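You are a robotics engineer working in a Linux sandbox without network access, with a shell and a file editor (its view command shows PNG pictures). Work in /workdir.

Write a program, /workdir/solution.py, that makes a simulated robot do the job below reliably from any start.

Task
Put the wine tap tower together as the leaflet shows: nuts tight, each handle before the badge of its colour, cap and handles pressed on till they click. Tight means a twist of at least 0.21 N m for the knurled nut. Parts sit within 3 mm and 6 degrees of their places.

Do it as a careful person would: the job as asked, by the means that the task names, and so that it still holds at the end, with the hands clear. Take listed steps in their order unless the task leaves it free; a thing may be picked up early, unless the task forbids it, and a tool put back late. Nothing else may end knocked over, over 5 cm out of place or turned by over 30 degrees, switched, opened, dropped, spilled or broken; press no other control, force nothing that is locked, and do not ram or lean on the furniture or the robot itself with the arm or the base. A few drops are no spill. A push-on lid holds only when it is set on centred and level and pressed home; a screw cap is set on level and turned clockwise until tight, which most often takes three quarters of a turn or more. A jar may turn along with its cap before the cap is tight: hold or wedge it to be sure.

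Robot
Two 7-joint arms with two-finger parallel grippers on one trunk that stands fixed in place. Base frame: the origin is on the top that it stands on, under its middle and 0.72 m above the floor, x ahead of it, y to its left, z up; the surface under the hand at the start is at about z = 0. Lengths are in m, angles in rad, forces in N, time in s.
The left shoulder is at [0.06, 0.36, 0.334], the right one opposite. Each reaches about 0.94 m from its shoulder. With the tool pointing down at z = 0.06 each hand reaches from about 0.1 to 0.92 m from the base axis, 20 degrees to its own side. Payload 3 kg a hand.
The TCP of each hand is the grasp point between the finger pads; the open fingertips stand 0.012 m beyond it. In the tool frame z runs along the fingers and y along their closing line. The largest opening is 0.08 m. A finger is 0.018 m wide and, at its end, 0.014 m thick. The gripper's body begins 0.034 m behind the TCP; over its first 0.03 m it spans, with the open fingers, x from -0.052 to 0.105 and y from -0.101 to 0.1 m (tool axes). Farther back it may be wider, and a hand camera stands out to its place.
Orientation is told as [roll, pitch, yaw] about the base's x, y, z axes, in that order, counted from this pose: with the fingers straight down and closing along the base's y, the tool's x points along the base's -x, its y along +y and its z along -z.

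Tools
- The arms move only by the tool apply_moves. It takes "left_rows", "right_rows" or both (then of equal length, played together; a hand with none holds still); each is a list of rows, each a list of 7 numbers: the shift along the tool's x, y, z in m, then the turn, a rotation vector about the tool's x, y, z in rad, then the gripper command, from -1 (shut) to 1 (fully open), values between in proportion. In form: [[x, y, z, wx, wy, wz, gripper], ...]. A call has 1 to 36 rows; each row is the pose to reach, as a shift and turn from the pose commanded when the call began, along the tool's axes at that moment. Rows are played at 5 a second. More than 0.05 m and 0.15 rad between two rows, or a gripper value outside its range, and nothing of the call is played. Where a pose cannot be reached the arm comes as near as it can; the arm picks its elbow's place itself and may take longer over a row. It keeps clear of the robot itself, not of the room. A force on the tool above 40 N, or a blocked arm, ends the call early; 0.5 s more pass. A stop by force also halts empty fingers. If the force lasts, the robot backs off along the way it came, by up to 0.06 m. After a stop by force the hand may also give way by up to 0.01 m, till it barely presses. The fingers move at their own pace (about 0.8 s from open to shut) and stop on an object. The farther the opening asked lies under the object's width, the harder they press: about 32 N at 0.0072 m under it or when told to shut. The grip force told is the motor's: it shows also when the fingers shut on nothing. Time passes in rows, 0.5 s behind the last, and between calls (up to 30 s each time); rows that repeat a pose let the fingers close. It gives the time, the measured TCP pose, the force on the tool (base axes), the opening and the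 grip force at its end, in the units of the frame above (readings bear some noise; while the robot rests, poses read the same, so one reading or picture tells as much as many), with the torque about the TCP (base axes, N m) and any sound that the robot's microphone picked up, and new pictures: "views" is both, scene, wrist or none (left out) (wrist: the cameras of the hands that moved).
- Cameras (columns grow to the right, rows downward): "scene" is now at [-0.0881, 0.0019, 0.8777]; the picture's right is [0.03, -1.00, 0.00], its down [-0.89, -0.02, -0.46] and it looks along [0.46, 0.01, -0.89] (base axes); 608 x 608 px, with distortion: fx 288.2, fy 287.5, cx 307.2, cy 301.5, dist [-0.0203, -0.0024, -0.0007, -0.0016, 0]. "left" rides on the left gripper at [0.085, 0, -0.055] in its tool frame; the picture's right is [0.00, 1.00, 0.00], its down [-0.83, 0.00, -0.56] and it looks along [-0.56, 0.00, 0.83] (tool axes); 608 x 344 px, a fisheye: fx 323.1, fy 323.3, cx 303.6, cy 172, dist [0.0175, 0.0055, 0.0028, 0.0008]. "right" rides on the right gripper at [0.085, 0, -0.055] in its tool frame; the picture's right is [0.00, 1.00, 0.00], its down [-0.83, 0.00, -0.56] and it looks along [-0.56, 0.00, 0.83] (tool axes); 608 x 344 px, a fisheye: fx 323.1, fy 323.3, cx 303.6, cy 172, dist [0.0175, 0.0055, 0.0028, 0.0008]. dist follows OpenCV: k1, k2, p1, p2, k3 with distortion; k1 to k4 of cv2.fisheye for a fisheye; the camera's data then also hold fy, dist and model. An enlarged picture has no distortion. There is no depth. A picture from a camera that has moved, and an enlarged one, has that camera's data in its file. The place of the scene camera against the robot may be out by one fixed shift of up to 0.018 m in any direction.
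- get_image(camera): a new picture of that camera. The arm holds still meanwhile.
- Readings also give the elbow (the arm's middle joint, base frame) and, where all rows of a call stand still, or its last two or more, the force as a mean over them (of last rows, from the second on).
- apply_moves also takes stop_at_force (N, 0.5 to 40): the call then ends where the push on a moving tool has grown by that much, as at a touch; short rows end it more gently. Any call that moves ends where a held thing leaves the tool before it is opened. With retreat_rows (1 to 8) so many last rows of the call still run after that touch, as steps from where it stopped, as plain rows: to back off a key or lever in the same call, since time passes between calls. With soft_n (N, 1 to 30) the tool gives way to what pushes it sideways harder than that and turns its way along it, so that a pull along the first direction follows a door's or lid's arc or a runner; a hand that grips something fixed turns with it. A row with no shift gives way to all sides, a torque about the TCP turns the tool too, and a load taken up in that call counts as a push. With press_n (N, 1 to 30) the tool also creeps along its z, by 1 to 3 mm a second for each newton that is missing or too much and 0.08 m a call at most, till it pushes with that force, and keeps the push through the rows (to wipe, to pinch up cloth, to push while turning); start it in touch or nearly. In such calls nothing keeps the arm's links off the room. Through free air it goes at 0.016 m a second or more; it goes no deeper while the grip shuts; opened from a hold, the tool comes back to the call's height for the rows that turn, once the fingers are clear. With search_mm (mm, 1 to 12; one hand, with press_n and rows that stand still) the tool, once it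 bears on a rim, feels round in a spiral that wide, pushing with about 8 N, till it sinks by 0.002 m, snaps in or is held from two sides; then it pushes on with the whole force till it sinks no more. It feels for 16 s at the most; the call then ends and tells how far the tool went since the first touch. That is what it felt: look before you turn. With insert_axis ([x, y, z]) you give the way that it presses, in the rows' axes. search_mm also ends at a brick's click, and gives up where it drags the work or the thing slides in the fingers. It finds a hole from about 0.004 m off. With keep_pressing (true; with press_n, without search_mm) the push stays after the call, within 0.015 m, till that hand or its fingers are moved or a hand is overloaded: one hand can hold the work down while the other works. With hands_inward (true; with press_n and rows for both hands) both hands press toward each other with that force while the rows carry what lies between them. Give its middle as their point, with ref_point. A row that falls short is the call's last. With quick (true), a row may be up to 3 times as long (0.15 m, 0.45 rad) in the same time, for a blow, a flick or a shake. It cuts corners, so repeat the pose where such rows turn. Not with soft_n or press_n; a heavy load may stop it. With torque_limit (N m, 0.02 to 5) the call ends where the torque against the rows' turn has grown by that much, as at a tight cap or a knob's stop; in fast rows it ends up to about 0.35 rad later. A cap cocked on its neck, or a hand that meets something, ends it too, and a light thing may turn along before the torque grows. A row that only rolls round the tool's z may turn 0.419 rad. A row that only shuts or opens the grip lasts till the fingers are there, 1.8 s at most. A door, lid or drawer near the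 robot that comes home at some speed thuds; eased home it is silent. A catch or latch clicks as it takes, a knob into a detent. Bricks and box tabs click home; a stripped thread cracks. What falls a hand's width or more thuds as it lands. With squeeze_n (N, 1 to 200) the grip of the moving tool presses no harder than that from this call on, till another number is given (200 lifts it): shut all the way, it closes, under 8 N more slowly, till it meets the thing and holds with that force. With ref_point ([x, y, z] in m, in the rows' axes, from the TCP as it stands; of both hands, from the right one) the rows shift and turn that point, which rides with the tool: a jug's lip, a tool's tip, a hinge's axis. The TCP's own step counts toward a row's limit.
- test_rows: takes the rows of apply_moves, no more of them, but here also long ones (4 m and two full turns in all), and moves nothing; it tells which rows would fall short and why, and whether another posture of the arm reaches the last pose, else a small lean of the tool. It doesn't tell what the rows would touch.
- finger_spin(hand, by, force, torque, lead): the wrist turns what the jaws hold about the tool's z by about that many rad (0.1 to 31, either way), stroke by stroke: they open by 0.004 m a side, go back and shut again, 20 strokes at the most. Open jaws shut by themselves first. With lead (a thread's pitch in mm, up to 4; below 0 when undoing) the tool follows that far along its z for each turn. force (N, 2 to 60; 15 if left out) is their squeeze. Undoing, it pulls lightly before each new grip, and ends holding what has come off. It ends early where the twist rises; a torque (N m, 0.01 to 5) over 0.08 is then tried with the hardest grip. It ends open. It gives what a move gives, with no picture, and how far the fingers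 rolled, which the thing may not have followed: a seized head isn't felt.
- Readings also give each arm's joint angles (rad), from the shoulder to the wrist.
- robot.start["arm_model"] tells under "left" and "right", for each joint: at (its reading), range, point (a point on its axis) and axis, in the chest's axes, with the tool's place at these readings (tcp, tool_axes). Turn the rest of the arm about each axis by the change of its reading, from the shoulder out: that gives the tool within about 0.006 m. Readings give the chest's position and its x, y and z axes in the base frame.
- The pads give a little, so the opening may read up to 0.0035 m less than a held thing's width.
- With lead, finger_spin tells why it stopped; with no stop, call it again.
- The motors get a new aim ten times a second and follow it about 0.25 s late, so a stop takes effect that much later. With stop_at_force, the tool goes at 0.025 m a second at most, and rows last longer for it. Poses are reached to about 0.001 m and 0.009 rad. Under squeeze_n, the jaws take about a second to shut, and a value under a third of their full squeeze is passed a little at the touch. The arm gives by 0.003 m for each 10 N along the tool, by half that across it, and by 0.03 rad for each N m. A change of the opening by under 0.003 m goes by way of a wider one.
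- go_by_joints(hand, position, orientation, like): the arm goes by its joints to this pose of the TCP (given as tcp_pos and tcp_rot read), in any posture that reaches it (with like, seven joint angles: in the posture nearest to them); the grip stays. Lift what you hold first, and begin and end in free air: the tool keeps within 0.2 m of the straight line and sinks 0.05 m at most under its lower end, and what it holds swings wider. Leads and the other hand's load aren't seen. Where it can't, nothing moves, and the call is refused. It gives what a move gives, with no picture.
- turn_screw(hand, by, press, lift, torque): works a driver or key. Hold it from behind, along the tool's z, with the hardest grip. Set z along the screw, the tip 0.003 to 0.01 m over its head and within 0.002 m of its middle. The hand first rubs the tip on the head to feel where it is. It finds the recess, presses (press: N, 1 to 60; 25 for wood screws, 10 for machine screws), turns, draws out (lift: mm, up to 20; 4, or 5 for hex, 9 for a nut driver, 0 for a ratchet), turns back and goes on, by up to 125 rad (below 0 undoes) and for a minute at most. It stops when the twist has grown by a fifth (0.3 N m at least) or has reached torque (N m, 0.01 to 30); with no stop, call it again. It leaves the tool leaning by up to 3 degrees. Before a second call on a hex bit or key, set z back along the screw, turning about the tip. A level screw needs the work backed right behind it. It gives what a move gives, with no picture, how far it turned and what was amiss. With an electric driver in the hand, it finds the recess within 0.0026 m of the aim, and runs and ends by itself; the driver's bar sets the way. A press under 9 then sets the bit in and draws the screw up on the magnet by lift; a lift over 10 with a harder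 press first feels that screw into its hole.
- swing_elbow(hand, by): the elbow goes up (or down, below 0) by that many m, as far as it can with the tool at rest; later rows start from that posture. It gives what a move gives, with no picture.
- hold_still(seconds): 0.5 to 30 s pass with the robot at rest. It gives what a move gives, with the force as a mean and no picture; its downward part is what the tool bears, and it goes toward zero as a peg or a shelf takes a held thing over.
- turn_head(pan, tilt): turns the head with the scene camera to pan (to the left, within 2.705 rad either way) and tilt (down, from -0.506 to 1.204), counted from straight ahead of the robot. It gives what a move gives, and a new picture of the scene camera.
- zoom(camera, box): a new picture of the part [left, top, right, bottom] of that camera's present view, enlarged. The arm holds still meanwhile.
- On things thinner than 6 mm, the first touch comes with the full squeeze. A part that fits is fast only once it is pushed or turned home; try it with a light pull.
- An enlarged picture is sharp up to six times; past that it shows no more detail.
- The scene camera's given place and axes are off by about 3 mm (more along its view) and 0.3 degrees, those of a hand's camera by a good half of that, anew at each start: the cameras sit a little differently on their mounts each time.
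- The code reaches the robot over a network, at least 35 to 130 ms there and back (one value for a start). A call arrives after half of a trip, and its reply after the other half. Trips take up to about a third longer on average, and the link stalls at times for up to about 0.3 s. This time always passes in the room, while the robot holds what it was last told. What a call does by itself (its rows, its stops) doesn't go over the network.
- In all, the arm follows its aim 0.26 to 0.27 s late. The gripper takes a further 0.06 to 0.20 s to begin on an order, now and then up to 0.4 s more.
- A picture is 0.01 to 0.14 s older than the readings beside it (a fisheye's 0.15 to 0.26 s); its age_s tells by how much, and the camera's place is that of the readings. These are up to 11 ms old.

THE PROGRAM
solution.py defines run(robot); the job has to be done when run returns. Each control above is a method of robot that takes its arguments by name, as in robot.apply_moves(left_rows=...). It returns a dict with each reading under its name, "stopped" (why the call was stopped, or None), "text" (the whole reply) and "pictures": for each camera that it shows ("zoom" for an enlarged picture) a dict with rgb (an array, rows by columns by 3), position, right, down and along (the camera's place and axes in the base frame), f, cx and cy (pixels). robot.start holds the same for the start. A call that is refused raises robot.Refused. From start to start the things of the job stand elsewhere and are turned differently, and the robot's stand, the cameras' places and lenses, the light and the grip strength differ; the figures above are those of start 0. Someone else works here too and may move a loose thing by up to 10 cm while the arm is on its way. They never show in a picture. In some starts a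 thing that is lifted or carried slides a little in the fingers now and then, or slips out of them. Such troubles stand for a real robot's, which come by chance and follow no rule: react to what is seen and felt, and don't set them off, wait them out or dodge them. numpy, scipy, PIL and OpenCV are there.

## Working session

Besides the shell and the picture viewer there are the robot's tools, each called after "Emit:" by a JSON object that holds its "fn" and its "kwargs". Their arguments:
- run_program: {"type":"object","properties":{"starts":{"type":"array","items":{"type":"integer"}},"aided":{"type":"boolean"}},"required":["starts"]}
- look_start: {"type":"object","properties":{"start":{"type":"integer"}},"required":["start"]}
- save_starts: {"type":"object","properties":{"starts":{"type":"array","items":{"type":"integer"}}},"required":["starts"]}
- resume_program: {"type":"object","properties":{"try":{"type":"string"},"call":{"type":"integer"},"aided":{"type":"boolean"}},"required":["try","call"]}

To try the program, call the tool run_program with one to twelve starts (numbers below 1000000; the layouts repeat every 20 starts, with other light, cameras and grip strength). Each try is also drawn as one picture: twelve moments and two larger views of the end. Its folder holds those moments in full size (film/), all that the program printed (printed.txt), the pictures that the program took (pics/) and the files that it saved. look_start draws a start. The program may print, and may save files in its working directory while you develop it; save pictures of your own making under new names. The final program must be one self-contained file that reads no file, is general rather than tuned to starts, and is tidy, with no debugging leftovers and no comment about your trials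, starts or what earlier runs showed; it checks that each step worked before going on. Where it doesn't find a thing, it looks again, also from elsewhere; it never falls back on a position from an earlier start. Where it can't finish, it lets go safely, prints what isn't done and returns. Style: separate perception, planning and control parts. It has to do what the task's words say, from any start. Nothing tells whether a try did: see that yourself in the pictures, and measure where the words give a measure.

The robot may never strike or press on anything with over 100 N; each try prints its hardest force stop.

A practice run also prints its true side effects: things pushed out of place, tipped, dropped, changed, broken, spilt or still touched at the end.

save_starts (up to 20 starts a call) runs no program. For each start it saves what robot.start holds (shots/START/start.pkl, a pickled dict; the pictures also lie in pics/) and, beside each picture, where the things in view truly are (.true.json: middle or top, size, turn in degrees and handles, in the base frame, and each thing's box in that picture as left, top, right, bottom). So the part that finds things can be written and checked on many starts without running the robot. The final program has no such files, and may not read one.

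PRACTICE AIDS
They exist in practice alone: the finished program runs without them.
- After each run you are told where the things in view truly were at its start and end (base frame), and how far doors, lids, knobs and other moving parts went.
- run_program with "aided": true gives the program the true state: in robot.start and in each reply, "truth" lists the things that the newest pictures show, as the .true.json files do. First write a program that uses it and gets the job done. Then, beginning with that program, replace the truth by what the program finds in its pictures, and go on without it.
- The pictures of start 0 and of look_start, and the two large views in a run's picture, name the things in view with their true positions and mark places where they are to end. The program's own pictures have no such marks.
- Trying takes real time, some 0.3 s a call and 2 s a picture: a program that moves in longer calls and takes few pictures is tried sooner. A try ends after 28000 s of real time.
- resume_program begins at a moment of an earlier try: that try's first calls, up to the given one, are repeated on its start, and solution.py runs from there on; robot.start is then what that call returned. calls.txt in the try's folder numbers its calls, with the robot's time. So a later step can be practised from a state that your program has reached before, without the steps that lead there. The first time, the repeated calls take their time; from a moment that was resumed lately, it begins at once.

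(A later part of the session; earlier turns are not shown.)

```bash
cd /workdir; cat src/f_job.py
```

```text
# ======================================================================================
# The job
# ======================================================================================

class Job:
    ATTEMPTS = 14
    WIDE = 0.17         # the radius of a picture that takes in a whole tray
    TIGHT = 0.32        # N m, half as much again as is asked

    def __init__(self, robot):
        self.link = Link(robot)
        self.arms = {name: Arm(self.link, name) for name in ("left", "right")}
        self.cameras = Cameras(self.link, self.arms)
        self.world = World({hand: arm.reach for hand, arm in self.arms.items()}, np.array(robot.start["pictures"]["scene"]["position"]))
        self.tower, self.active = None, None
        self.levers = {}        # by the number of the tap
        self.pictures = []      # of the table as it was last known
        self.hints = []         # places where something may have changed since
        self.mirages = []       # parts that were not there when the hand came
        self.failures = []      # grasps that did not work

    # ---------------------------------------------------------------- getting about

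    def reach_any(self, arm, stances):
        """Brings the arm into the first of these stances to which it finds a way. Returns whether there was one."""
        router = Router(arm.reach, max(arm.opening, arm.width), self.world.obstacles(arm.name), arm.load)
        for stance in stances:
            while len(router.barred) < 12 and (route := router.route(arm.stance, stance)):
                barred = arm.travel(route)
                if barred is None:
                    return True
                router.barred.append(barred)
        return False

    def reach(self, arm, *poses):
        """Brings the hand to the first pose, in a stance that suits the others as well."""
        return self.reach_any(arm, arm.reach.stances(poses, self.world.obstacles(arm.name))[:6:2])

    def go(self, arm, *poses):
        if not self.reach(arm, *poses):
            raise Trouble(f"there is no free way for the {arm.name} hand")

    def rest(self, arm):
        if np.abs(arm.pose - arm.reach.rest.pose).max() > 0.02:
            self.go(arm, arm.reach.rest.pose)

    def rest_both(self):
        for arm in self.arms.values():
            self.rest(arm)

    def use(self, hand):
        """That hand's arm, with the other one out of its way."""
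        for arm in self.arms.values():
            if arm.name != hand:
                self.rest(arm)
        self.active = self.arms[hand]
        return self.active

    def nearest_hand(self, place):
        return min(self.arms, key=lambda hand: level_gap(self.arms[hand].reach.shoulder, place))

    def look(self, arm, target, radius, known=()):
        arm.hold(2)
        return self.cameras.view(arm.name, target, radius, known)

    def look_at(self, arm, body, margin):
        """A close picture of a part."""
        shape = body.kind.shape
        stems = [lever for lever in self.levers.values() if body.kind in (WASHER, NUT) and level_gap(lever.foot, body.foot) < 0.01]
        return self.look(arm, body.at((body.sunk + shape.height) / 2), margin + math.hypot(shape.radius, 0.4 * shape.height), stems)

    # ---------------------------------------------------------------- getting to know the room

    def find_tower(self):
        for pan in (0.0, 0.5, -0.5):
            self.cameras.turn_head(pan, 1.1)
            for ahead, aside in ((0.4, 0.0), (0.4, 0.2), (0.4, -0.2), (0.6, 0.0)):
                tower = find_tower(self.cameras.view("scene", turn(pan * UP) @ [ahead, aside, TAP_HEIGHT], 0.27))
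                if tower:
                    return tower
        raise Trouble("the tower is not to be seen")

    def calibrate_on(self, tap):
        """Looks at a tap from several sides with the nearer hand. Corrects that hand's camera, and returns the tap."""
        arm = self.use(self.nearest_hand(tap.foot))
        side = math.copysign(1, arm.reach.shoulder[1])
        self.go(arm, np.array([*(tap.foot + 0.14 * UP), 0.0, 0.45]))
        views = [self.look(arm, tap.foot, 0.045)]
        rims = sweep(views[0], tap, 0.6)
        if not rims:
            raise Trouble(f"the {arm.name} hand's camera does not find the tap")
        tap = rims[0]
        for yaw, pitch, height in ((0.0, 0.6, 0.075), (0.0, 0.1, 0.06), (0.8, 0.0, 0.075), (-1.2, 0.25, 0.08), (-2.5, 0.0, 0.075)):
            if self.reach(arm, np.array([*(tap.foot + height * UP), yaw * side, pitch])):
                views.append(self.look(arm, tap.foot, 0.02))
        self.cameras.errors[arm.name], tap = calibrate(views, tap, [0.002] * 3 + [0.003] * 3, [0.02, 0.02, FIXED])
        return tap

    def measure_rim(self, rim):
        arm = self.use(self.nearest_hand(rim.foot))
        for height, yaw in ((0.09, 0.0), (0.13, 0.5)):
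            self.go(arm, np.array([*(rim.foot + height * UP), yaw, 0.4]))
            view = self.look(arm, rim.foot, rim.kind.shape.radius + 0.015)
            start = best_shift(rim, [view], grid(span(0.008, 0.0005), span(0.008, 0.0005), [0]), 0.0005)
            fit = refine(start, [view], [0.002, 0.002, FIXED, FIXED, FIXED, FIXED])
            if fit.score > 0.6:
                return fit
        raise Trouble(f"a {rim.kind.name} is not where the others say")

    def measure_tower(self):
        self.rest_both()
        rough = self.find_tower()
        self.world.set_tower(rough)
        room = self.cameras.view("scene", rough.column.foot * [1, 1, 0], 0.75)
        self.world.set_leaflet(*find_leaflet(room))
        first, last = self.calibrate_on(rough.taps[0]), self.calibrate_on(rough.taps[-1])
        taps = [replace(first, foot=foot) for foot in np.linspace(first.foot, last.foot, 4)]
        tower = replace(rough, taps=taps)
        middle = (first.foot + last.foot) / 2 + tower.axes @ [COLUMN_SETBACK, 0, COLUMN_HEIGHT - TAP_HEIGHT]
        tower.column = replace(rough.column, foot=middle)
        self.world.set_tower(tower)
        tower.taps[1:3] = [self.measure_rim(tap) for tap in taps[1:3]]
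        tower.column = self.measure_rim(tower.column)
        self.world.set_tower(tower)
        self.tower = tower
        self.cameras.shift_head(rough, tower)
        room.correct(self.cameras.errors["scene"])
        self.world.set_leaflet(*find_leaflet(room))

    def round_tower(self, backs, lefts):
        """Places on the table, told from the tower's foot."""
        return self.tower.column.foot * [1, 1, 0] + grid(backs, lefts, [0]) @ self.tower.axes.T

    def look_twice(self, spot, radius):
        """Two pictures of a spot from different places, if the nearer hand can get them."""
        arm = self.use(self.nearest_hand(spot))
        spot, views = spot * [1, 1, 0] + 0.02 * UP, []
        for pose in vantages(spot, self.world.obstacles(), self.cameras.lenses[arm.name][1]):
            if (not views or np.linalg.norm(pose[:3] - arm.position) > 0.09) and self.reach(arm, pose):
                arm.set_fingers(0.08)
                views.append(self.look(arm, spot, radius))
                views[-1].screen_off(self.world.screens())
            if len(views) == 2:
                return views
        return None

    def doubts(self, part):
        """How often a part was not to be seen at that place when the hand came."""
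        return sum(same_thing(part, other) for other in self.mirages)

    def survey(self, circles, traces=None):
        """Looks at the parts within these circles. Kinds of which some are missing are also looked for on their sides."""
        def covered(part, views):
            return part.middle[2] < 0.12 and all(view.shows(view.pixel(part.middle), 1.3 * part.kind.shape.radius * view.scale(part.middle))
                                                 for view in views)

        def unchanged(part):
            return traces is not None and traces.query(part.middle[:2])[0] > part.kind.leeway

        def note(found, views):
            self.world.note([part for part in found if covered(part, views) and self.doubts(part) < (4 if part.score > SURE else 2)])

        pairs = [views for circle in circles if (views := self.look_twice(*circle))]
        lost = self.world.missing()
        self.world.loose = [part for part in self.world.loose if unchanged(part) or not any(covered(part, views) for views in pairs)]
        for views in pairs:
            note(find_parts(views, [kind for kind in KINDS if self.world.spare(kind)], self.world.floor), views)
        lost = {*lost, *self.world.missing()} if self.pictures else ()
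        for views in pairs:
            note(find_parts(views, lost, self.world.floor, True, traces), views)

    def take_stock(self):
        """Finds the parts on their trays: roughly with the head's camera, then with those of the hands."""
        self.rest_both()
        sightings = [body.middle for body in apart([body for spot in self.round_tower([-0.1], [0.34, -0.34, 0.0])
                                                    for body in candidates(self.cameras.view("scene", spot, 0.2), KINDS, False, 0.72)])]
        spots = []
        while sightings:
            group = [place for place in sightings if level_gap(place, sightings[0]) < 0.25]
            spots.append((np.min(group, axis=0) + np.max(group, axis=0)) / 2)
            sightings = [place for place in sightings[1:] if level_gap(place, spots[-1]) > 0.125]
        self.survey([(spot, self.WIDE) for spot in spots])
        if self.world.missing():
            self.survey([(spot + [0.04, 0, 0], self.WIDE) for spot in spots])
        self.world.add_holders(self.tower)

    def picture_table(self):
        self.rest_both()
        self.pictures = [self.cameras.view("scene", spot, 0.4) for spot in self.round_tower([-0.1], [0.25, -0.35])]

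    def review(self):
        """Finds out what has become of the parts since the table was last pictured."""
        before, hints, self.hints = self.pictures, self.hints, []
        self.picture_table()
        points = np.concatenate([*map(changes, before, self.pictures), *(hint + grid(span(0.02, 0.005), span(0.02, 0.005), [0]) for hint in hints)])
        points = points[(np.abs(points[:, 1]) < BENCH_SIDE + 0.02) & (points[:, 0] < BENCH_BACK + 0.02) & (points[:, 0] > 0)] * [1, 1, 0]
        if len(points):
            self.survey(patches(points)[:6], cKDTree(points[:, :2]))
        if hints and self.world.missing():
            self.survey([(hints[-1], self.WIDE)])

    def search(self, kind, spots):
        """Goes on looking all over the table for a part of this kind, until one is known."""
        while not self.world.parts(kind):
            if not spots:
                raise Hopeless(f"no {kind.name} is to be found")
            self.survey([(spots.pop(0), self.WIDE)])

    # ---------------------------------------------------------------- moving one part

    def confirm(self, arm, part):
        """The part as the hand sees it from just above, provided that the plan for it still holds."""
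        seen = find_again(part, self.look_at(arm, part, 0.012), self.world.floor)
        self.world.loose.remove(part)
        if seen is None:
            self.mirages.append(part)
            if part.score > SURE and self.doubts(part) > 1:
                return part
            self.hints.append(part.middle)
            raise Trouble(f"the {part.kind.name} is no longer where it was")
        if np.linalg.norm((seen.middle - part.middle) * [1, 1, 0.6]) > 0.003 or seen.axis @ part.axis < 0.96:
            self.world.loose.append(seen.facing(UP))
            raise Trouble(f"the {part.kind.name} lies otherwise than it seemed to")
        return seen

    def close_on(self, arm, grasp):
        """Goes round the part from just above it, shuts the fingers and lifts it."""
        pose, name = grasp.pose.copy(), grasp.part.kind.name
        if arm.feel([pose], step=0.004):
            if arm.position[2] > pose[2] + 0.0025:
                raise Trouble(f"the fingers met something on their way round the {name}")
            pose[2] = arm.position[2] + 0.001
        arm.settle(pose)
        load = to_hand(grasp.part.facing(-arm.axes[:, 2]), arm.position, arm.axes)
        arm.set_fingers(Arm.SHUT, squeeze_n=200)
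        if arm.width < Arm.EMPTY + 0.001 or grasp.skew < 0.2 and abs(arm.width - grasp.width) > 0.0035:
            raise Trouble(f"the fingers did not close on the {name}")
        axis = unit(load.axis * [1, 0, 1]) if grasp.skew < 0.75 else load.axis
        arm.load = replace(load, foot=load.at(grasp.station) * [1, 0, 1] - grasp.station * axis, axis=axis)
        if arm.feel([grasp.above], step=0.005, force=15):
            raise Trouble(f"the {name} is stuck")

    def pick(self, plan):
        """Takes up a part. Returns the arm that holds it, and the opening at which its fingers are clear of it."""
        arm = self.use(plan.hand)
        self.failures.append(plan)
        arm.set_fingers(plan.opening)
        self.go(arm, plan.above, plan.pose)
        if not arm.can_reach(plan.pose):
            raise Trouble(f"the {arm.name} arm cannot come down to the {plan.part.kind.name}")
        grasp = plan.adapted(self.confirm(arm, plan.part))
        self.hints.append(grasp.part.middle)
        if abs(grasp.opening - plan.opening) > 0.001:
            arm.set_fingers(grasp.opening)
        opening = arm.opening
        arm.settle(grasp.above)
        try:
            self.close_on(arm, grasp)
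        except Trouble:
            self.let_go(arm, opening, grasp.above)
            raise
        self.hints.pop()
        return arm, opening

    def bring(self, arm, opening, goal):
        """Carries the load to just over a seat or a siding."""
        if not self.reach_any(arm, goal_stances(arm.load, opening, goal, arm.reach, self.world.obstacles(arm.name), arm.pose[3])[:5]):
            raise Trouble(f"there is no way to bring the {arm.load.kind.name} over its place")

    def check_load(self, arm, bias):
        """Sees how the part sits in the fingers now. Returns how far that moves its foot."""
        view = self.look_at(arm, arm.carried, 0.014)
        seen = find_in_hand(arm.carried, view, arm.position, arm.axes, bias)
        moved = np.linalg.norm(seen.foot - arm.carried.foot)
        if seen.score < (0.25 if moved < 0.002 else 0.4):
            raise Trouble(f"the {seen.kind.name} sits badly in the fingers")
        arm.load = to_hand(seen, arm.position, arm.axes)
        return moved

    def insert(self, arm, opening, seat, bias):
        """Lowers the load into the seat. Returns whether it got home; if not, it is drawn out again."""
        for _ in range(3):
            self.bring(arm, opening, seat)
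            if self.check_load(arm, bias) < 0.004:
                break
        waiting, close, entered, home = seat.way_in(arm.load, arm.pose[3])
        beyond = shifted(home, -0.005 * UP)
        self.link.sounds.clear()
        arm.settle(waiting)
        if not arm.feel([close], step=0.005):
            arm.settle(close)
            arm.feel([entered, beyond], step=0.0025)

        def short():
            return arm.position[2] - home[2] > (0.005 if seat.kind.clicks else 0.002) and not self.clicked()

        for reach in (3, 5):
            if short():
                before = arm.position[2]
                arm.press(4, search_mm=reach)
                if before - arm.position[2] > 0.0015 and short():
                    arm.feel([beyond], step=0.0025)
            if not seat.kind.clicks and seat.catches(arm.carried):
                return True
        if seat.kind.clicks and (not short() or seat.catches(arm.carried)) and self.click_home(arm):
            return True
        arm.feel([shifted(arm.pose, (waiting[2] - arm.position[2]) * UP)], step=0.005, force=15)
        return False

    def clicked(self):
        return any("snap" in sound or "click" in sound for sound in self.link.sounds)

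    def click_home(self, arm):
        for force in (12, 20, 28):
            arm.press(force)
            if self.clicked():
                return True
        return False

    def let_go(self, arm, opening, clear=None):
        """Opens the fingers, and takes the hand to a pose that is clear of the part, or else straight up."""
        arm.load = None
        arm.set_fingers(opening)
        arm.move(shifted(arm.pose, 0.05 * UP) if clear is None else clear)

    def set_down(self, arm, opening):
        """Lowers the load until it or the hand rests on something, and lets go."""
        arm.feel([shifted(arm.pose, -(arm.carried.lowest + 0.004) * UP)], step=0.004)
        self.hints.append(arm.carried.middle)
        self.let_go(arm, opening)

    def set_aside(self, arm, opening):
        self.bring(arm, opening, Siding(self.world.free_places(arm.position)))
        self.set_down(arm, opening)

    def draw_out(self, drag):
        """Sets a fingertip on a part and draws it along what it rests on."""
        arm = self.use(drag.hand)
        self.failures.append(drag)
        arm.set_fingers(drag.opening)
        self.go(arm, *drag.way)
        arm.settle(drag.above)
        self.world.loose.remove(drag.part)
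        self.hints += [drag.part.middle, drag.part.middle + drag.end[:3] - drag.pose[:3]]
        if arm.feel([shifted(drag.pose, -0.005 * UP)], step=0.002):
            arm.wipe(drag.end, 4)
        arm.feel([np.array([*arm.position[:2], *drag.above[2:]])], force=10)

    def make_way(self, parts):
        """Moves one of these parts, which no hand can use as they lie, or else what is in its way, to a free place."""
        for part in parts:
            move = clearing_move(part, self.world, self.arms, self.failures)
            if move is not None:
                print(f"  the {move.part.kind.name} is moved to a free place first")
                if isinstance(move, Drag):
                    self.draw_out(move)
                else:
                    self.set_aside(*self.pick(move))
                    self.failures.pop()
                return
        if all(part.score > SURE for part in parts):
            raise Hopeless(f"no hand can get at the {parts[0].kind.name}")
        self.mirages += parts
        self.hints += [part.middle for part in parts]
        self.world.loose = [part for part in self.world.loose if part not in parts]

    def deliver(self, seat):
        """Takes a part to the seat, or does what has to come first. Returns whether a part was let go or lost at the seat."""
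        parts = list(filter(seat.holds, self.world.parts(seat.kind))) or self.world.parts(seat.kind)
        grasp = choose_grasp(parts, seat, self.world, self.arms, self.failures)
        try:
            if grasp is None:
                self.make_way(parts)
                return False
            arm, opening = self.pick(grasp)
            try:
                if not any(self.insert(arm, opening, seat, bias) for bias in (0.3, 0.12, 0.0)):
                    raise Trouble(f"the {seat.kind.name} does not go home")
            except Trouble as trouble:
                print(f"  {trouble}")
                self.set_aside(arm, opening)
                return False
        except Dropped as drop:
            print(f"  {drop}")
            self.active.set_fingers(drop.part.kind.grip_width + drop.part.kind.play)
            self.link.call("hold_still", seconds=3)
            return level_gap(drop.part.middle, seat.foot) < 0.03
        self.failures.pop()
        self.let_go(arm, opening)
        return True

    def inspect(self, body):
        """The part at or over that place on the tower, looked for from several sides; None if it is not there."""
        arm, seen = self.active, None
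        for yaw in (None, 0.0, 0.9, -0.9):
            if yaw is not None and not self.reach(arm, np.array([*(body.tip + 0.06 * UP), yaw, 0.25])):
                continue
            view = self.look_at(arm, body, 0.018)
            fit = find_mounted(body, view)
            if fit.score > SEEN + 0.05 * (body.kind is WASHER) and view.coloured(fit) > 0.2:
                if in_place(fit, body):
                    return fit
                seen = fit if fit.foot[2] > body.foot[2] else seen
        return seen

    def mount(self, seat):
        """Brings a part to its seat, trying again after mishaps. Returns it as it then sits."""
        spots = list(self.round_tower([0.15, -0.08, -0.3], [0.0, -0.25, 0.25, -0.48, 0.48]))
        self.mirages.clear()
        self.picture_table()
        for attempt in range(self.ATTEMPTS):
            try:
                if attempt:
                    self.review()
                self.search(seat.kind, spots)
                self.link.sounds.clear()
                seen = self.inspect(seat.body) if self.deliver(seat) else None
                if seen is not None and in_place(seen, seat.body) and (self.clicked() or not seat.kind.clicks):
                    self.world.mounted.append(seen)
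                    return seen
                self.world.loose += [seen] * (seen is not None)
            except Trouble as trouble:
                print(f"  {trouble}")
                if self.active.load is not None:
                    raise
        raise Hopeless(f"the {seat.kind.name} could not be put on")

    # ---------------------------------------------------------------- screwing

    def screw_down(self, arm, nut, down):
        """Turns a nut in strokes with a light grip, then with the full one. Returns whether it withstood the twist twice running."""
        opening = NUT.grip_width + NUT.play
        first, stroke = stroke_range(down.tip, opening + 0.002, arm.reach, self.world.obstacles(without=nut))

        def grip(height, force):
            arm.set_fingers(opening)
            back = wrapped(first - arm.pose[3] - stroke / 2) + stroke / 2
            if back > 0.1:
                arm.roll(-back, 0.4)
            arm.settle(np.array([*nut.foot[:2], height, first, 0.0]), 0.0007)
            arm.set_fingers(Arm.SHUT, squeeze_n=force)
            if abs(arm.width - NUT.grip_width) > 0.003:
                raise Trouble("the nut is not between the fingers")

        self.go(arm, *(np.array([*(nut.tip + rise * UP), yaw, 0.0]) for rise, yaw in ((0.04, first), (0, first), (0, first - stroke))))
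        turned, proofs = 0.0, 0
        try:
            while turned < 40 and proofs < 2:
                height = max(nut.tip[2] - THREAD_LEAD * turned / (2 * math.pi), down.tip[2])
                if not proofs:
                    grip(height, 10)
                    angle, stiff = arm.roll(stroke, 0.2, torque_limit=0.11)
                    turned += angle
                    if not stiff and turned < 23:
                        continue
                grip(height, 200)
                angle, stiff = arm.roll(0.6, 0.02, torque_limit=self.TIGHT + float(np.clip(arm.reading("wrist_torque")[2], 0, 0.08)))
                turned += angle
                proofs = proofs + 1 if stiff else 0
        finally:
            self.let_go(arm, opening)
        return proofs == 2

    def tighten(self, nut):
        down = nut.moved(-THREAD_LENGTH * UP)
        for _ in range(3):
            try:
                tight = self.screw_down(self.active, nut, down)
            except Trouble as trouble:
                print(f"  {trouble}")
                tight = False
            seen = self.inspect(down)
            if seen is not None:
                nut.foot = np.array([*down.foot[:2], seen.foot[2]])
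                if tight and in_place(seen, down):
                    return
        raise Trouble("the nut does not screw down tight")

    # ---------------------------------------------------------------- the leaflet's steps

    def on_tap(self, kind, number):
        rim = self.tower.taps[number].foot
        if kind is LEVER:
            return Seat(kind, rim + kind.seat * UP, rim, -kind.seat - 0.001)
        return Seat(kind, rim + kind.seat * UP, self.levers[number].tip)

    def fit_cap(self):
        rim = self.tower.column.foot
        self.mount(Seat(CAP, rim + CAP.seat * UP, rim, CAP.sunk))

    def fit_lever(self, number):
        self.levers[number] = self.mount(self.on_tap(LEVER, number))

    def fit_washer(self, number):
        self.mount(self.on_tap(WASHER, number))

    def fit_nut(self, number):
        seat = self.on_tap(NUT, number)
        nut = self.mount(seat)
        nut.foot, nut.axis = seat.foot, UP
        self.tighten(nut)

    def fit_handle(self, number):
        self.mount(self.on_tap(HANDLES[self.tower.colours[number]], number))

    def steps(self):
        """The name of each step, and what does it."""
        yield "the cap", self.fit_cap
        parts = (("lever", self.fit_lever), ("washer", self.fit_washer), ("nut", self.fit_nut))
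        for fits, numbers in ((parts, (0,)), (parts, (1, 2, 3)), ((("handle", self.fit_handle),), (0, 1, 2, 3))):
            for name, fit in fits:
                for number in numbers:
                    yield f"the {name} of tap {number + 1}", partial(fit, number)

    def withdraw(self, arm):
        """Lowers what the hand may still hold until it rests on something, lets go and takes the hand away."""
        try:
            if arm.load is not None:
                self.set_down(arm, arm.width + arm.load.kind.play)
            self.rest(arm)
        except (Trouble, Dropped) as trouble:
            print(f"  {trouble}")

    def run(self):
        to_do = dict(self.steps())
        try:
            self.measure_tower()
            self.take_stock()
            for name in list(to_do):
                to_do[name]()
                del to_do[name]
                print(f"done: {name}")
        except (Trouble, Hopeless) as trouble:
            print(f"stopped: {trouble}")
            print(f"not done: {', '.join(to_do)}")
        for arm in self.arms.values():
            self.withdraw(arm)


def run(robot):
    Job(robot).run()
```

```bash
cd /workdir; sed -n 275,385p src/d_plan.py; cat src/e_ctrl.py
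```

```text
        postures = np.array([self.postures(pose) for pose in poses])
        slack = self.slack(postures).min(axis=0)
        swings, postures, slack = self.SWINGS[slack > 0.04], postures[:, slack > 0.04], slack[slack > 0.04]
        if not len(swings):
            return []
        room = np.min([self.arm_room(self.build(joints)[2], obstacles) for joints in postures], axis=0)
        strains = (0.4 * np.abs(swings) + 0.15 * np.abs(postures[0, :, 2]) + 3 * np.maximum(0.16 - slack, 0)
                   + 25 * np.maximum(0.025 - room, 0))
        return [Stance(poses[0], postures[0, index], strains[index]) for index in np.argsort(strains) if room[index] > 0.005]

    def stance_like(self, pose, other):
        """The stance for a pose that differs least from the other one, or None."""
        postures = self.postures(pose)
        postures = postures[self.slack(postures) > 0.04]
        return Stance(pose, postures[np.linalg.norm(postures - other.joints, axis=1).argmin()]) if len(postures) else None


class Router:
    """Finds a way aside, up, across and down, on each leg of which all joints turn evenly."""

    LEAST_HEIGHT = 0.17     # of the hand on its way across: over any part that stands on the table
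    ASIDE = [np.zeros(5)] + [np.array([*(distance * heading), 0, pitch]) for distance, pitch in ((0, 0.3), (0.035, 0), (0.07, 0), (0.07, 0.3), (0.12, 0))
                             for heading in headings(8 if distance else 1, math.pi / 2)]

    def __init__(self, reach, opening, obstacles, load=None):
        self.reach, self.opening, self.obstacles, self.load = reach, opening, obstacles, load
        self.known, self.ends = {}, []
        self.barred = []    # stances that the arm did not get to

    def rooms(self, joints):
        """The tool's place and the room round arm, hand and load, for each row of joint angles in turn."""
        for angles, position, axes, balls in zip(joints, *self.reach.build(joints)):
            key = angles.round(4).tobytes()
                self.known[key] = min(self.reach.arm_room(balls[None], self.obstacles)[0],
                                      hand_room(position, axes, self.opening, self.obstacles, self.load))
            yield position, self.known[key]

    def free(self, start, end, margin):
        """Whether a leg keeps that margin; near the ends of the way it need only be no worse off than they are."""
        if any(np.abs(end.joints - stance.joints).max() < 0.12 for stance in self.barred):
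            return False
        count = math.ceil(max(np.linalg.norm(end.pose[:3] - start.pose[:3]) / 0.012, np.abs(end.joints - start.joints).max() / 0.06))
        floor = min(start.pose[2], end.pose[2]) - 0.035
        for position, room in self.rooms(np.linspace(start.joints, end.joints, count + 1)[1:]):
            near_ends = min(there - 0.0015 + 0.15 * np.linalg.norm(position - place) for place, there in self.ends)
            if position[2] < floor or room < min(margin, max(near_ends, 1e-4 if self.ends[0][1] > 0.001 else near_ends)):
                return False
        return True

    def climb(self, end, height, margin):
        if end.pose[2] >= height:
            return [end]
        for shift in self.ASIDE:
            way = [end]
            for pose in [end.pose + shift] * bool(shift.any()) + [shifted(end.pose + shift, (height - end.pose[2]) * UP)]:
                way.append(self.reach.stance_like(pose, way[-1]))
                if way[-1] is None or not self.free(*way[-2:], margin):
                    break
            else:
                return way
        return None

    def route(self, start, goal):
        """The stances that lead from start (left out) to goal, or None."""
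        self.ends = list(self.rooms(np.array([start.joints, goal.joints])))
        if self.ends[1][1] <= 0 or goal in self.barred:
            return None
        for margin in (0.02, 0.012, 0.006):
            for height in np.arange(np.clip(min(start.pose[2], goal.pose[2]), self.LEAST_HEIGHT, 0.45), 0.5, 0.04):
                up = self.climb(start, height, margin)
                down = up and self.climb(goal, height, margin)
                if down and self.free(up[-1], down[-1], margin):
                    return up[1:] + down[::-1]
        return None


@dataclass
class Seat:
    """Where a part belongs: the place of its foot, the middle of the rim or tip that it meets first, and how deep it is hidden."""
    kind: Kind
    foot: np.ndarray
    mouth: np.ndarray
    sunk: float = 0.0

    @property
    def body(self):
        return Body(self.kind, self.foot, sunk=self.sunk)

    @staticmethod
    def skew(_kind):
        """How far from square to the fingers' closing line a part may lie when it is taken for this goal."""
        return 0.16

    def cost(self, grasp):
        """How ill a grasp suits this goal."""
        lean = upright_pitch(grasp.load)
        if abs(lean) > (1.25 if self.kind.long else 0.75) or grasp.station < min(0.03, self.kind.grips[0]):
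            return math.inf
        return abs(lean - 0.15) + 4 * grasp.skew + level_gap(grasp.part.middle, self.foot)

    def way_in(self, load, yaw):
        """Poses of the hand with its load well over the mouth, close over it, just past it, and home."""
        pose = np.array([0, 0, 0, yaw, upright_pitch(load)])
        feet = self.mouth + 0.028 * UP, self.mouth + 0.005 * UP, self.mouth - (self.kind.bore + 0.003) * UP, self.foot
        return [shifted(pose, foot - tool_axes(pose) @ load.foot) for foot in feet]

    def choices(self, load, yaw):
        yield self.way_in(load, yaw), 0.0

    def catches(self, part):
# ======================================================================================
# Control
# ======================================================================================

class Dropped(Exception):
    """A part has left the fingers."""

    def __init__(self, part):
        super().__init__(f"the {part.kind.name} slipped out of the fingers")
        self.part = part


class Link:
    """Calls the robot, and keeps its latest readings and what it has heard."""

    def __init__(self, robot):
        self.robot, self.readings, self.sounds = robot, dict(robot.start), []

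    def call(self, name, **arguments):
        try:
            reply = getattr(self.robot, name)(**arguments)
        except self.robot.Refused as refusal:
            raise Trouble(f"{name} was refused: {refusal}") from refusal
        self.readings.update(reply)
        self.sounds += [line for line in reply.get("text", "").splitlines() if line.startswith("heard")]
        return reply


class Arm:
    """One arm with its gripper. load is the part that it holds, in the tool's axes."""

    SHUT, EMPTY = 0.0, 0.004                    # the opening that is asked to hold a part, and the one below which none is held
    DOWNWARD = np.diag([-1.0, 1.0, -1.0])       # the tool's axes from which the robot counts its turns

    def __init__(self, link, name):
        self.link, self.name = link, name
        start = link.robot.start
        self.reach = Reach(start["arm_model"][name], np.array(start["chest position"]))
        self.opening, self.load = self.width, None

    def reading(self, what):
        return self.link.readings[f"{self.name}_{what}"]

    @property
    def position(self):
        return np.array(self.reading("tcp_pos"))

    @property
    def axes(self):
        return Rotation.from_euler("xyz", self.reading("tcp_rot")).as_matrix() @ self.DOWNWARD

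    @property
    def pose(self):
        axes = self.axes
        return np.array([*self.position, math.atan2(-axes[0, 1], axes[1, 1]), math.atan2(axes[2, 0], -axes[2, 2])])

    @property
    def stance(self):
        return Stance(self.pose, np.array(self.reading("joint angles")))

    @property
    def width(self):
        return self.reading("width")

    @property
    def carried(self):
        return from_hand(self.load, self.position, self.axes)

    def order(self, name, **arguments):
        """One call that moves this arm. Returns why it was stopped, if it was."""
        stopped = self.link.call(name, **arguments)["stopped"] or ""
        if "left the tool" in stopped:
            self.link.call("hold_still", seconds=1.5)
        if self.load is not None and self.width < self.EMPTY:
            lost, self.load = self.carried, None
            raise Dropped(lost)
        return stopped

    def go_by_joints(self, stance):
        angles = Rotation.from_matrix(tool_axes(stance.pose) @ self.DOWNWARD).as_euler("xyz")
        return self.order("go_by_joints", hand=self.name, position=stance.pose[:3].tolist(), orientation=angles.tolist(),
                          like=stance.joints.tolist())

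    def travel(self, route):
        """Goes from stance to stance. Returns the one that it could not get to, if any; it then stands in the one before."""
        for stance in route:
            before = self.stance
            try:
                stopped = self.go_by_joints(stance)
            except Trouble:
                return stance
            if "left the tool" in stopped:
                stopped = self.go_by_joints(stance)
            if stopped or np.linalg.norm(self.position - stance.pose[:3]) > 0.01:
                self.go_by_joints(before)
                return stance
        return None

    def rows(self, poses):
        position, axes = self.position, self.axes
        turns = Rotation.from_matrix([axes.T @ tool_axes(pose) for pose in poses]).as_rotvec()
        return [[*((pose[:3] - position) @ axes).tolist(), *vector.tolist(), self.grip_command()] for pose, vector in zip(poses, turns)]

    def grip_command(self):
        return float(np.clip(self.opening / 0.04 - 1, -1, 1))

    def play(self, rows, **options):
        return self.order("apply_moves", **{f"{self.name}_rows": rows}, views="none", **options)

    def hold(self, count=1, **options):
        return self.play([[0.0] * 6 + [self.grip_command()]] * count, **options)

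    def set_fingers(self, opening, **options):
        if opening != self.opening or options:
            self.opening = opening
            self.hold(**options)

    def move(self, goal):
        """Goes a short, straight way through free air."""
        stopped = self.play(self.rows(between(self.pose, goal, 0.012)))
        if np.linalg.norm(self.position - goal[:3]) > 0.012:
            raise Trouble(f"the {self.name} hand did not get through: {stopped or 'it fell short'}")

    def settle(self, pose, tolerance=0.0005):
        """Comes to a nearby pose as exactly as the joints allow."""
        for _ in range(5):
            miss = offset(self.pose, pose)
            if math.hypot(*miss[:2]) < tolerance and abs(miss[2]) < 2 * tolerance and np.abs(miss[3:]).max() < 0.012:
                return
            self.move(pose)

    def feel(self, goals, step=0.003, force=3.0):
        """Creeps through the poses until the tool meets something. Returns whether it did."""
        poses = [pose for a, b in zip([self.pose, *goals], goals) for pose in between(a, b, step)]
        return any(self.play(self.rows(poses[first:first + 36]), stop_at_force=force) for first in range(0, len(poses), 36))

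    def press(self, force, **options):
        self.hold(4, press_n=force, insert_axis=(-UP @ self.axes).tolist(), **options)

    def wipe(self, goal, force):
        """Goes level toward the goal, bearing down with that force."""
        rows = self.rows(between(self.pose, np.array([*goal[:2], *self.pose[2:]]), 0.004))
        self.play(rows, press_n=force, insert_axis=(-UP @ self.axes).tolist(), stop_at_force=force + 10)

    def can_reach(self, goal):
        reply = self.link.call("test_rows", **{f"{self.name}_rows": self.rows(between(self.pose, goal, 0.012))})
        return "would fall short" not in reply["text"]

    def roll(self, angle, step, **options):
        """Turns the upright tool clockwise, following a thread. Returns how far, and whether the twist stopped it."""
        halfway = self.pose[3] - angle / 2
        angles = np.linspace(0, angle, math.ceil(abs(angle) / step) + 1)[1:].tolist()
        stopped = self.play([[0.0, 0.0, THREAD_LEAD * turned / (2 * math.pi), 0.0, 0.0, turned, self.grip_command()] for turned in angles],
                            **options)
        return angle / 2 + wrapped(halfway - self.pose[3]), "torque" in stopped
```

```bash
cd /workdir; cat src/c_find.py
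```

```text
# ======================================================================================
# Perception: finding the things
# ======================================================================================

FIXED = 1e-6        # the doubt of a number that is known
SEEN = 0.62         # the rating from which a part counts as found
SURE = 0.85         # the rating from which there is no doubt about it
FAINT = 0.42        # the rating that will do where something else speaks for its being there


def find_tower(view):
    """The tower, as a round opening with a row of four taps before it, or None."""
    rims = sweep(view, Body(TAP, TAP_HEIGHT * UP), 0.55)
    best, chosen = 0.0, None
    for column in sweep(view, Body(COLUMN, COLUMN_HEIGHT * UP), 0.5)[:5] if len(rims) >= 4 else ():
        for yaw in span(math.pi / 2, 0.02):
            places = column.foot + grid([-COLUMN_SETBACK], TAP_SPACING * (1.5 - np.arange(4)), [0]) @ turn(yaw * UP).T
            taps = [min(rims, key=lambda rim: level_gap(rim.foot, place)) for place in places]
            merit = column.score + sum(tap.score for tap in taps)
            if merit > best and all(level_gap(tap.foot, place) < 0.009 for tap, place in zip(taps, places)):
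                best, chosen = merit, Tower(taps, column, [])
    if chosen is None:
        return None
    badge = grid([BADGE_SETBACK], span(0.028, 0.004), BADGE_HEIGHT - TAP_HEIGHT + span(0.01, 0.002)) @ chosen.axes.T
    shares = np.array([[view.look_up(view.colour(colour), view.pixel(tap.foot + badge)).mean() for colour in COLOURS]
                       for tap in chosen.taps])
    taps, colours = linear_sum_assignment(shares, maximize=True)
    chosen.colours = [COLOURS[colour] for colour in colours]
    return chosen if np.sort(shares[taps, colours])[1] > 0.2 else None


def true_eye(eye, rough, measured):
    """Where the camera really is that saw the tower in the one place, when it stands in the other."""
    seen, real = (np.array([tap.foot for tap in tower.taps]) for tower in (rough, measured))
    return (real - (seen - eye) * level_gap(real[0], real[-1]) / level_gap(seen[0], seen[-1])).mean(axis=0)


def find_leaflet(view):
    """The middle of the leaflet's lower edge, and its axes: through it, to its left, and up along it."""
    corners = np.array([(0, -0.5, 0), (0, 0.5, 0), (0, 0.5, 1), (0, -0.5, 1)]) * [0, LEAFLET_WIDTH, LEAFLET_LENGTH]
    sides = np.roll(corners, -1, axis=0) - corners
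    border, along = np.linspace(corners, corners + sides, 25).reshape(-1, 3), np.tile(unit(sides), (25, 1))

    def best_near(middle, yaw, step, count):
        axes, places = turn(yaw * UP) @ turn([0, LEAFLET_LEAN, 0]), middle + grid(span(count * step, step), span(count * step, step), [0])
        strokes = view.pixel(middle + (border + 1e-3 * along) @ axes.T) - view.pixel(middle + border @ axes.T)
        scores = view.agreement(view.pixel(places[:, None] + border @ axes.T), unit(strokes[:, ::-1] * [1, -1]), 0.6 * step * view.scale(middle))
        return scores.max(), places[scores.argmax()], yaw, axes

    _, middle, yaw, _ = max((best_near(cell, yaw, 0.006, 12) for cell in grid([0.37, 0.52], span(0.45, 0.15), [0]) for yaw in span(0.45, 0.03)),
                            key=lambda sighting: sighting[0])
    _, middle, _, axes = max((best_near(middle, yaw + more, 0.002, 6) for more in span(0.04, 0.01)), key=lambda sighting: sighting[0])
    return middle, axes


def changes(before, after):
    """The points of the table that look otherwise in the second picture than in the first, which was taken from the same place."""
    near = np.ones((3, 3), np.uint8)
    old, new = (cv2.GaussianBlur(view.tone, (0, 0), 1.3) for view in (before, after))
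    change = np.maximum(new - cv2.dilate(old, near), cv2.erode(old, near) - new).max(axis=-1)
    return after.on_level(np.argwhere(cv2.morphologyEx(change, cv2.MORPH_OPEN, near) > 0.15)[:, ::-1], 0.015)


def patches(points):
    """Middle and radius of circles that take in the points with a margin; the fullest first."""
    found = []
    while len(points):
        tree = cKDTree(points)
        near = np.linalg.norm(points - points[tree.query_ball_point(points, 0.03, return_length=True).argmax()], axis=1) < 0.085
        low, high = points[near].min(axis=0), points[near].max(axis=0)
        found.append(((low + high) / 2, 0.06 + (high - low).max() / 2))
        points = points[~near]
    return found


def attitudes(kind, fallen):
    """The ways in which a part may rest on a tray."""
    upright = Body(kind, TRAY_HEIGHT * UP, sunk=kind.sunk)
    others = [replace(upright, sunk=0.0, axis=axis) for tilt, count in kind.rests if fallen for axis in headings(count, tilt)]
    return [upright] + [body.moved((TRAY_HEIGHT - body.lowest) * UP) for body in others]


def candidates(view, kinds, fallen, least, traces=None):
    found = []
    for kind in kinds:
        found += apart([body for model in attitudes(kind, fallen) for body in sweep(view, model, least, traces)])[:8]
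    return sorted(found, key=lambda body: -body.score)


def either_way(body):
    """A nut looks much the same from both ends."""
    return [body, body.tilted(-body.axis)] if body.kind is NUT else [body]


def poses_like(body, fallen):
    """The part as it is thought to rest. A fallen one, and any washer, may just as well lean some other way."""
    if body.kind is WASHER and body.tilt < 0.7:
        return [body.tilted(axis) for axis in (UP.copy(), body.axis, *headings(8, 0.5))]
    if not fallen:
        return [body]
    if body.kind.long and body.tilt > 0.1:
        across = unit(np.cross(UP, body.axis))
        return [body.tilted(swung(body.axis, across, angle)) for angle in span(0.45, 0.15)]
    return [body] + [body.tilted(axis) for axis in headings(6, 0.004 / body.kind.shape.radius) @ frame_along(body.axis).T]


def sinking(body, floor):
    """How much too deep the body would be in what it rests on. floor: tells the height of that at a place."""
    return (0.0 if body.kind.long else floor(body.middle)) - body.lowest - 0.002


def fit_resting(starts, views, floor, shifts, step, reaches):
    """The resting part, looked for at these shifts from each start. On its foot or head is taken to be likelier than leaning."""
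    def merit(fit):
        return fit.score + (0.015 if fit.kind is WASHER else 0.04) * (abs(fit.axis[2]) > 0.995) - 40 * max(0.0, sinking(fit, floor))

    def above_floor(start):
        return shifts[shifts[:, 2] >= min(shifts[:, 2].max(), sinking(start, floor) - 0.001)]

    starts = [best_shift(start, views, above_floor(start), step) for start in starts]
    fits = [refine(start, views, [0.003] * 3 + [np.interp(abs(start.axis[2]), [0.6, 0.9, 0.99, 1], [0.15, 0.05, 0.05, 0.01])] * 3, reaches=reaches)
            for start in sorted(starts, key=merit)[-4:]]
    fit = max(fits, key=merit).facing(UP)
    fit.score -= 40 * max(0.0, sinking(fit, floor))
    return fit.tilted(UP * np.sign(fit.axis[2])) if abs(fit.axis[2]) > 0.993 else fit


def locate(body, views, floor, fallen):
    """Height and attitude of a part that the first of the pictures shows."""
    sight = views[0].eye - body.middle
    shifts = grid(span(0.002, 0.001), span(0.002, 0.001), [0])[:, None] + np.arange(-0.012, 0.024, 0.0015)[:, None] * sight / sight[2]
    starts = [pose for end in (either_way(body) if fallen else [body]) for pose in poses_like(end, fallen)]
    fit = fit_resting(starts, views, floor, shifts.reshape(-1, 3), 0.001, (0.002, 0.001, 0.0005))
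    return fit.tilted(UP.copy()) if fit.kind is WASHER and fit.tilt < 0.4 else fit


def credible(body, views):
    """The body, rated also by its colour, by how much of it is in sight and, as a washer is plain, by that."""
    shares = [view.coloured(body) for view in views]
    mottled = body.kind is WASHER and min(view.mottle(body) for view in views) > 0.7
    sight = min(1.0, 0.4 + 0.6 * sum(view.in_sight(body) for view in views))
    return replace(body, score=(sight * body.score + 0.1 * np.mean(shares) - 0.35 * mottled) * (max(shares) > 0.4))


def find_parts(views, kinds, floor, fallen=False, traces=None):
    """The loose parts that two pictures from different places show. On traces, fainter sightings count as well."""
    found = []
    for coloured in (False, True):
        pair = [view.muted() for view in views] if coloured and fallen else views
        for first, second in (pair, pair[::-1]):
            wanted = [kind for kind in kinds if (kind.colour not in GREYS) == coloured]
            for guess in candidates(first, wanted, fallen, 0.45 if traces is None else 0.35, traces):
                if not any(body.score > SURE and same_thing(guess, body) and guess.score < body.score - 0.1 for body in found):
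                    found.append(credible(locate(guess, [first, second], floor, fallen), views))
    return apart([body for body in found if body.score > 0.08 + (SEEN if traces is None else FAINT)])


def find_again(body, view, floor):
    """The part in a close picture, if it is still within a few millimetres of where it was; else None."""
    sight, fallen = unit(view.eye - body.middle), body.tilt > 0.1
    view = view.muted() if fallen and body.kind.colour not in GREYS else view
    coarse, fine = (grid(span(reach, step), span(reach, step), [0]) for reach, step in ((0.008, 0.0007), (0.002, 0.0005)))
    for depth in (0.002, 0.012):
        moved = [best_shift(end.moved(nearer * sight), [view], coarse, 0.0007) for end in either_way(body) for nearer in span(depth, 0.002)]
        moved.sort(key=lambda start: 40 * max(0.0, sinking(start, floor)) - start.score)
        fit = max((fit_resting(poses_like(start, fallen), [view], floor, fine, 0.0005, (0.0008, 0.0005, 0.0003, 0.0003)) for start in moved[:3]),
                  key=lambda fit: fit.score)
        if fit.score > 0.8:
            break
    least = 0.7 if view.coloured(fit) < 0.3 else FAINT if fallen else 0.55
    return fit.facing(body.axis) if fit.score > least else None


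def find_mounted(body, view):
    """The part on the tower, in its place or stuck above it."""
    shifts = grid(span(0.0007, 0.0007), span(0.0007, 0.0007), span(0.003, 0.0005))
    starts = [best_shift(body.moved(rise * UP), [view], shifts, 0.0005) for rise in np.arange(0, 0.045, 0.006)]
    if body.kind is LEVER:
        fits = [refine(start, [view], [0.0004, 0.0004, 0.001, 0.03, 0.03, FIXED], pivot=start.foot) for start in starts]
    else:
        fits = [refine(start, [view], [0.0004, 0.0004, 0.002, 0.01, 0.01, FIXED], reaches=(0.0006, 0.0004, 0.0003)) for start in starts]
    return max(fits, key=lambda fit: fit.score - 3 * abs(fit.foot[2] - body.foot[2]))


def in_place(seen, wanted):
    return np.linalg.norm(seen.foot - wanted.foot) < 0.0022 and seen.tilt < 0.08


def find_in_hand(body, view, position, axes, bias):
    """The held part. It may have slid down or, which is less likely by the bias, have turned between the pads."""
    expected, held = len(view.outline(body)[0]), (position - body.foot) @ body.axis
    level = np.stack([np.cross(axes[:, 1], UP), axes[:, 1], UP], axis=1)

    def merit(fit):
        evidence = fit.score * min(1.0, len(view.outline(fit)[0]) / (0.85 * expected + 1))
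        return (evidence + 0.2 * view.coloured(fit) - 0.4 * view.spill(fit) - 0.15 * math.acos(min(1.0, fit.axis @ body.axis))
                - 5 * np.linalg.norm(fit.at(held) - body.at(held)))

    def best(starts, *spans):
        return max((best_shift(start, [view], grid(*spans) @ level.T, 0.0005) for start in starts), key=merit)

    fine = span(0.0006, 0.0003)
    slid = best((body.moved(-drop * UP) for drop in np.arange(-0.006, 0.025, 0.001)), fine, fine, span(0.0005, 0.00025))
    if slid.score + bias > 0.8:
        return slid
    turned = best((start.moved(np.zeros(3), turn(angle * axes[:, 1]), position) for angle in span(0.6, 0.04) for start in (body, slid)),
                  span(0.002, 0.0004), fine[::2], span(0.003, 0.0005))
    return turned if merit(turned) > merit(slid) + bias / 3 else slid


def behind_fingers(position, axes, opening):
    """A function that tells which points the fingers hide from an eye."""
    low, high = (corners[:3] for corners in hand_blocks(opening))
    low, high = np.concatenate([low, low * [1, -1, 1]]), np.concatenate([high, high * [1, -1, 1]])
    low, high = np.minimum(low, high) - 0.0006, np.maximum(low, high) + 0.0006

    def screen(eye, points):
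        start, rays = (eye - position) @ axes, (points - eye) @ axes + 1e-12
        one, other = (low - start) / rays[:, None], (high - start) / rays[:, None]
        enter, leave = np.minimum(one, other).max(axis=2), np.maximum(one, other).min(axis=2)
        return ((enter < leave) & (enter < 1) & (leave > 0)).any(axis=1)
    return screen


class Cameras:
    """Takes enlarged pictures of places, and keeps the errors of the cameras' mounts."""

    def __init__(self, link, arms):
        self.link, self.arms = link, arms
        self.errors = {name: np.zeros(6) for name in ("scene", *arms)}
        self.lenses = {}
        for name in self.errors:
            self.note(name, link.robot.start["pictures"][name])

    def carrier(self, name):
        return (self.arms[name].position, self.arms[name].axes) if name in self.arms else (np.zeros(3), np.eye(3))

    def note(self, name, picture):
        position, axes = self.carrier(name)
        self.lenses[name] = (picture, (picture["position"] - position) @ axes,
                             axes.T @ np.stack([picture["right"], picture["down"], picture["along"]], axis=1))

    def shift_head(self, rough, measured):
        """Corrects the place of the head's camera by where it saw the tower."""
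        _, eye, axes = self.lenses["scene"]
        self.errors["scene"][:3] = (true_eye(eye, rough, measured) - eye) @ axes

    def turn_head(self, pan, tilt):
        self.note("scene", self.link.call("turn_head", pan=pan, tilt=tilt)["pictures"]["scene"])

    def view(self, name, target, radius, known=()):
        """A picture of what lies within that radius of the target. known: bodies that may hide some of it."""
        picture, mount, mount_axes = self.lenses[name]
        position, axes = self.carrier(name)
        x, y, z = (target - position - axes @ mount) @ axes @ mount_axes
        fisheye, off = picture.get("model") == "fisheye", math.hypot(x, y) + 1e-9
        stretch = math.atan2(off, z) / off if fisheye else 1 / max(z, 0.05)
        size = np.array(picture["rgb"].shape[1::-1])
        half = int(np.clip(picture["f"] * radius / math.hypot(off, z) * (1 if fisheye else 1.1), 40, size.min() // 2))
        middle = np.clip(np.array([picture["cx"], picture["cy"]]) + picture["f"] * stretch * np.array([x, y]), half, size - half)
        box = [int(edge) for edge in (*(middle - half), *(middle + half))]
        screens = [body.hides for body in known]
        if name in self.arms:
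            screens.append(behind_fingers(position, axes, self.arms[name].width))
        return View(self.link.call("zoom", camera=name, box=box)["pictures"]["zoom"], self.errors[name], screens)
```

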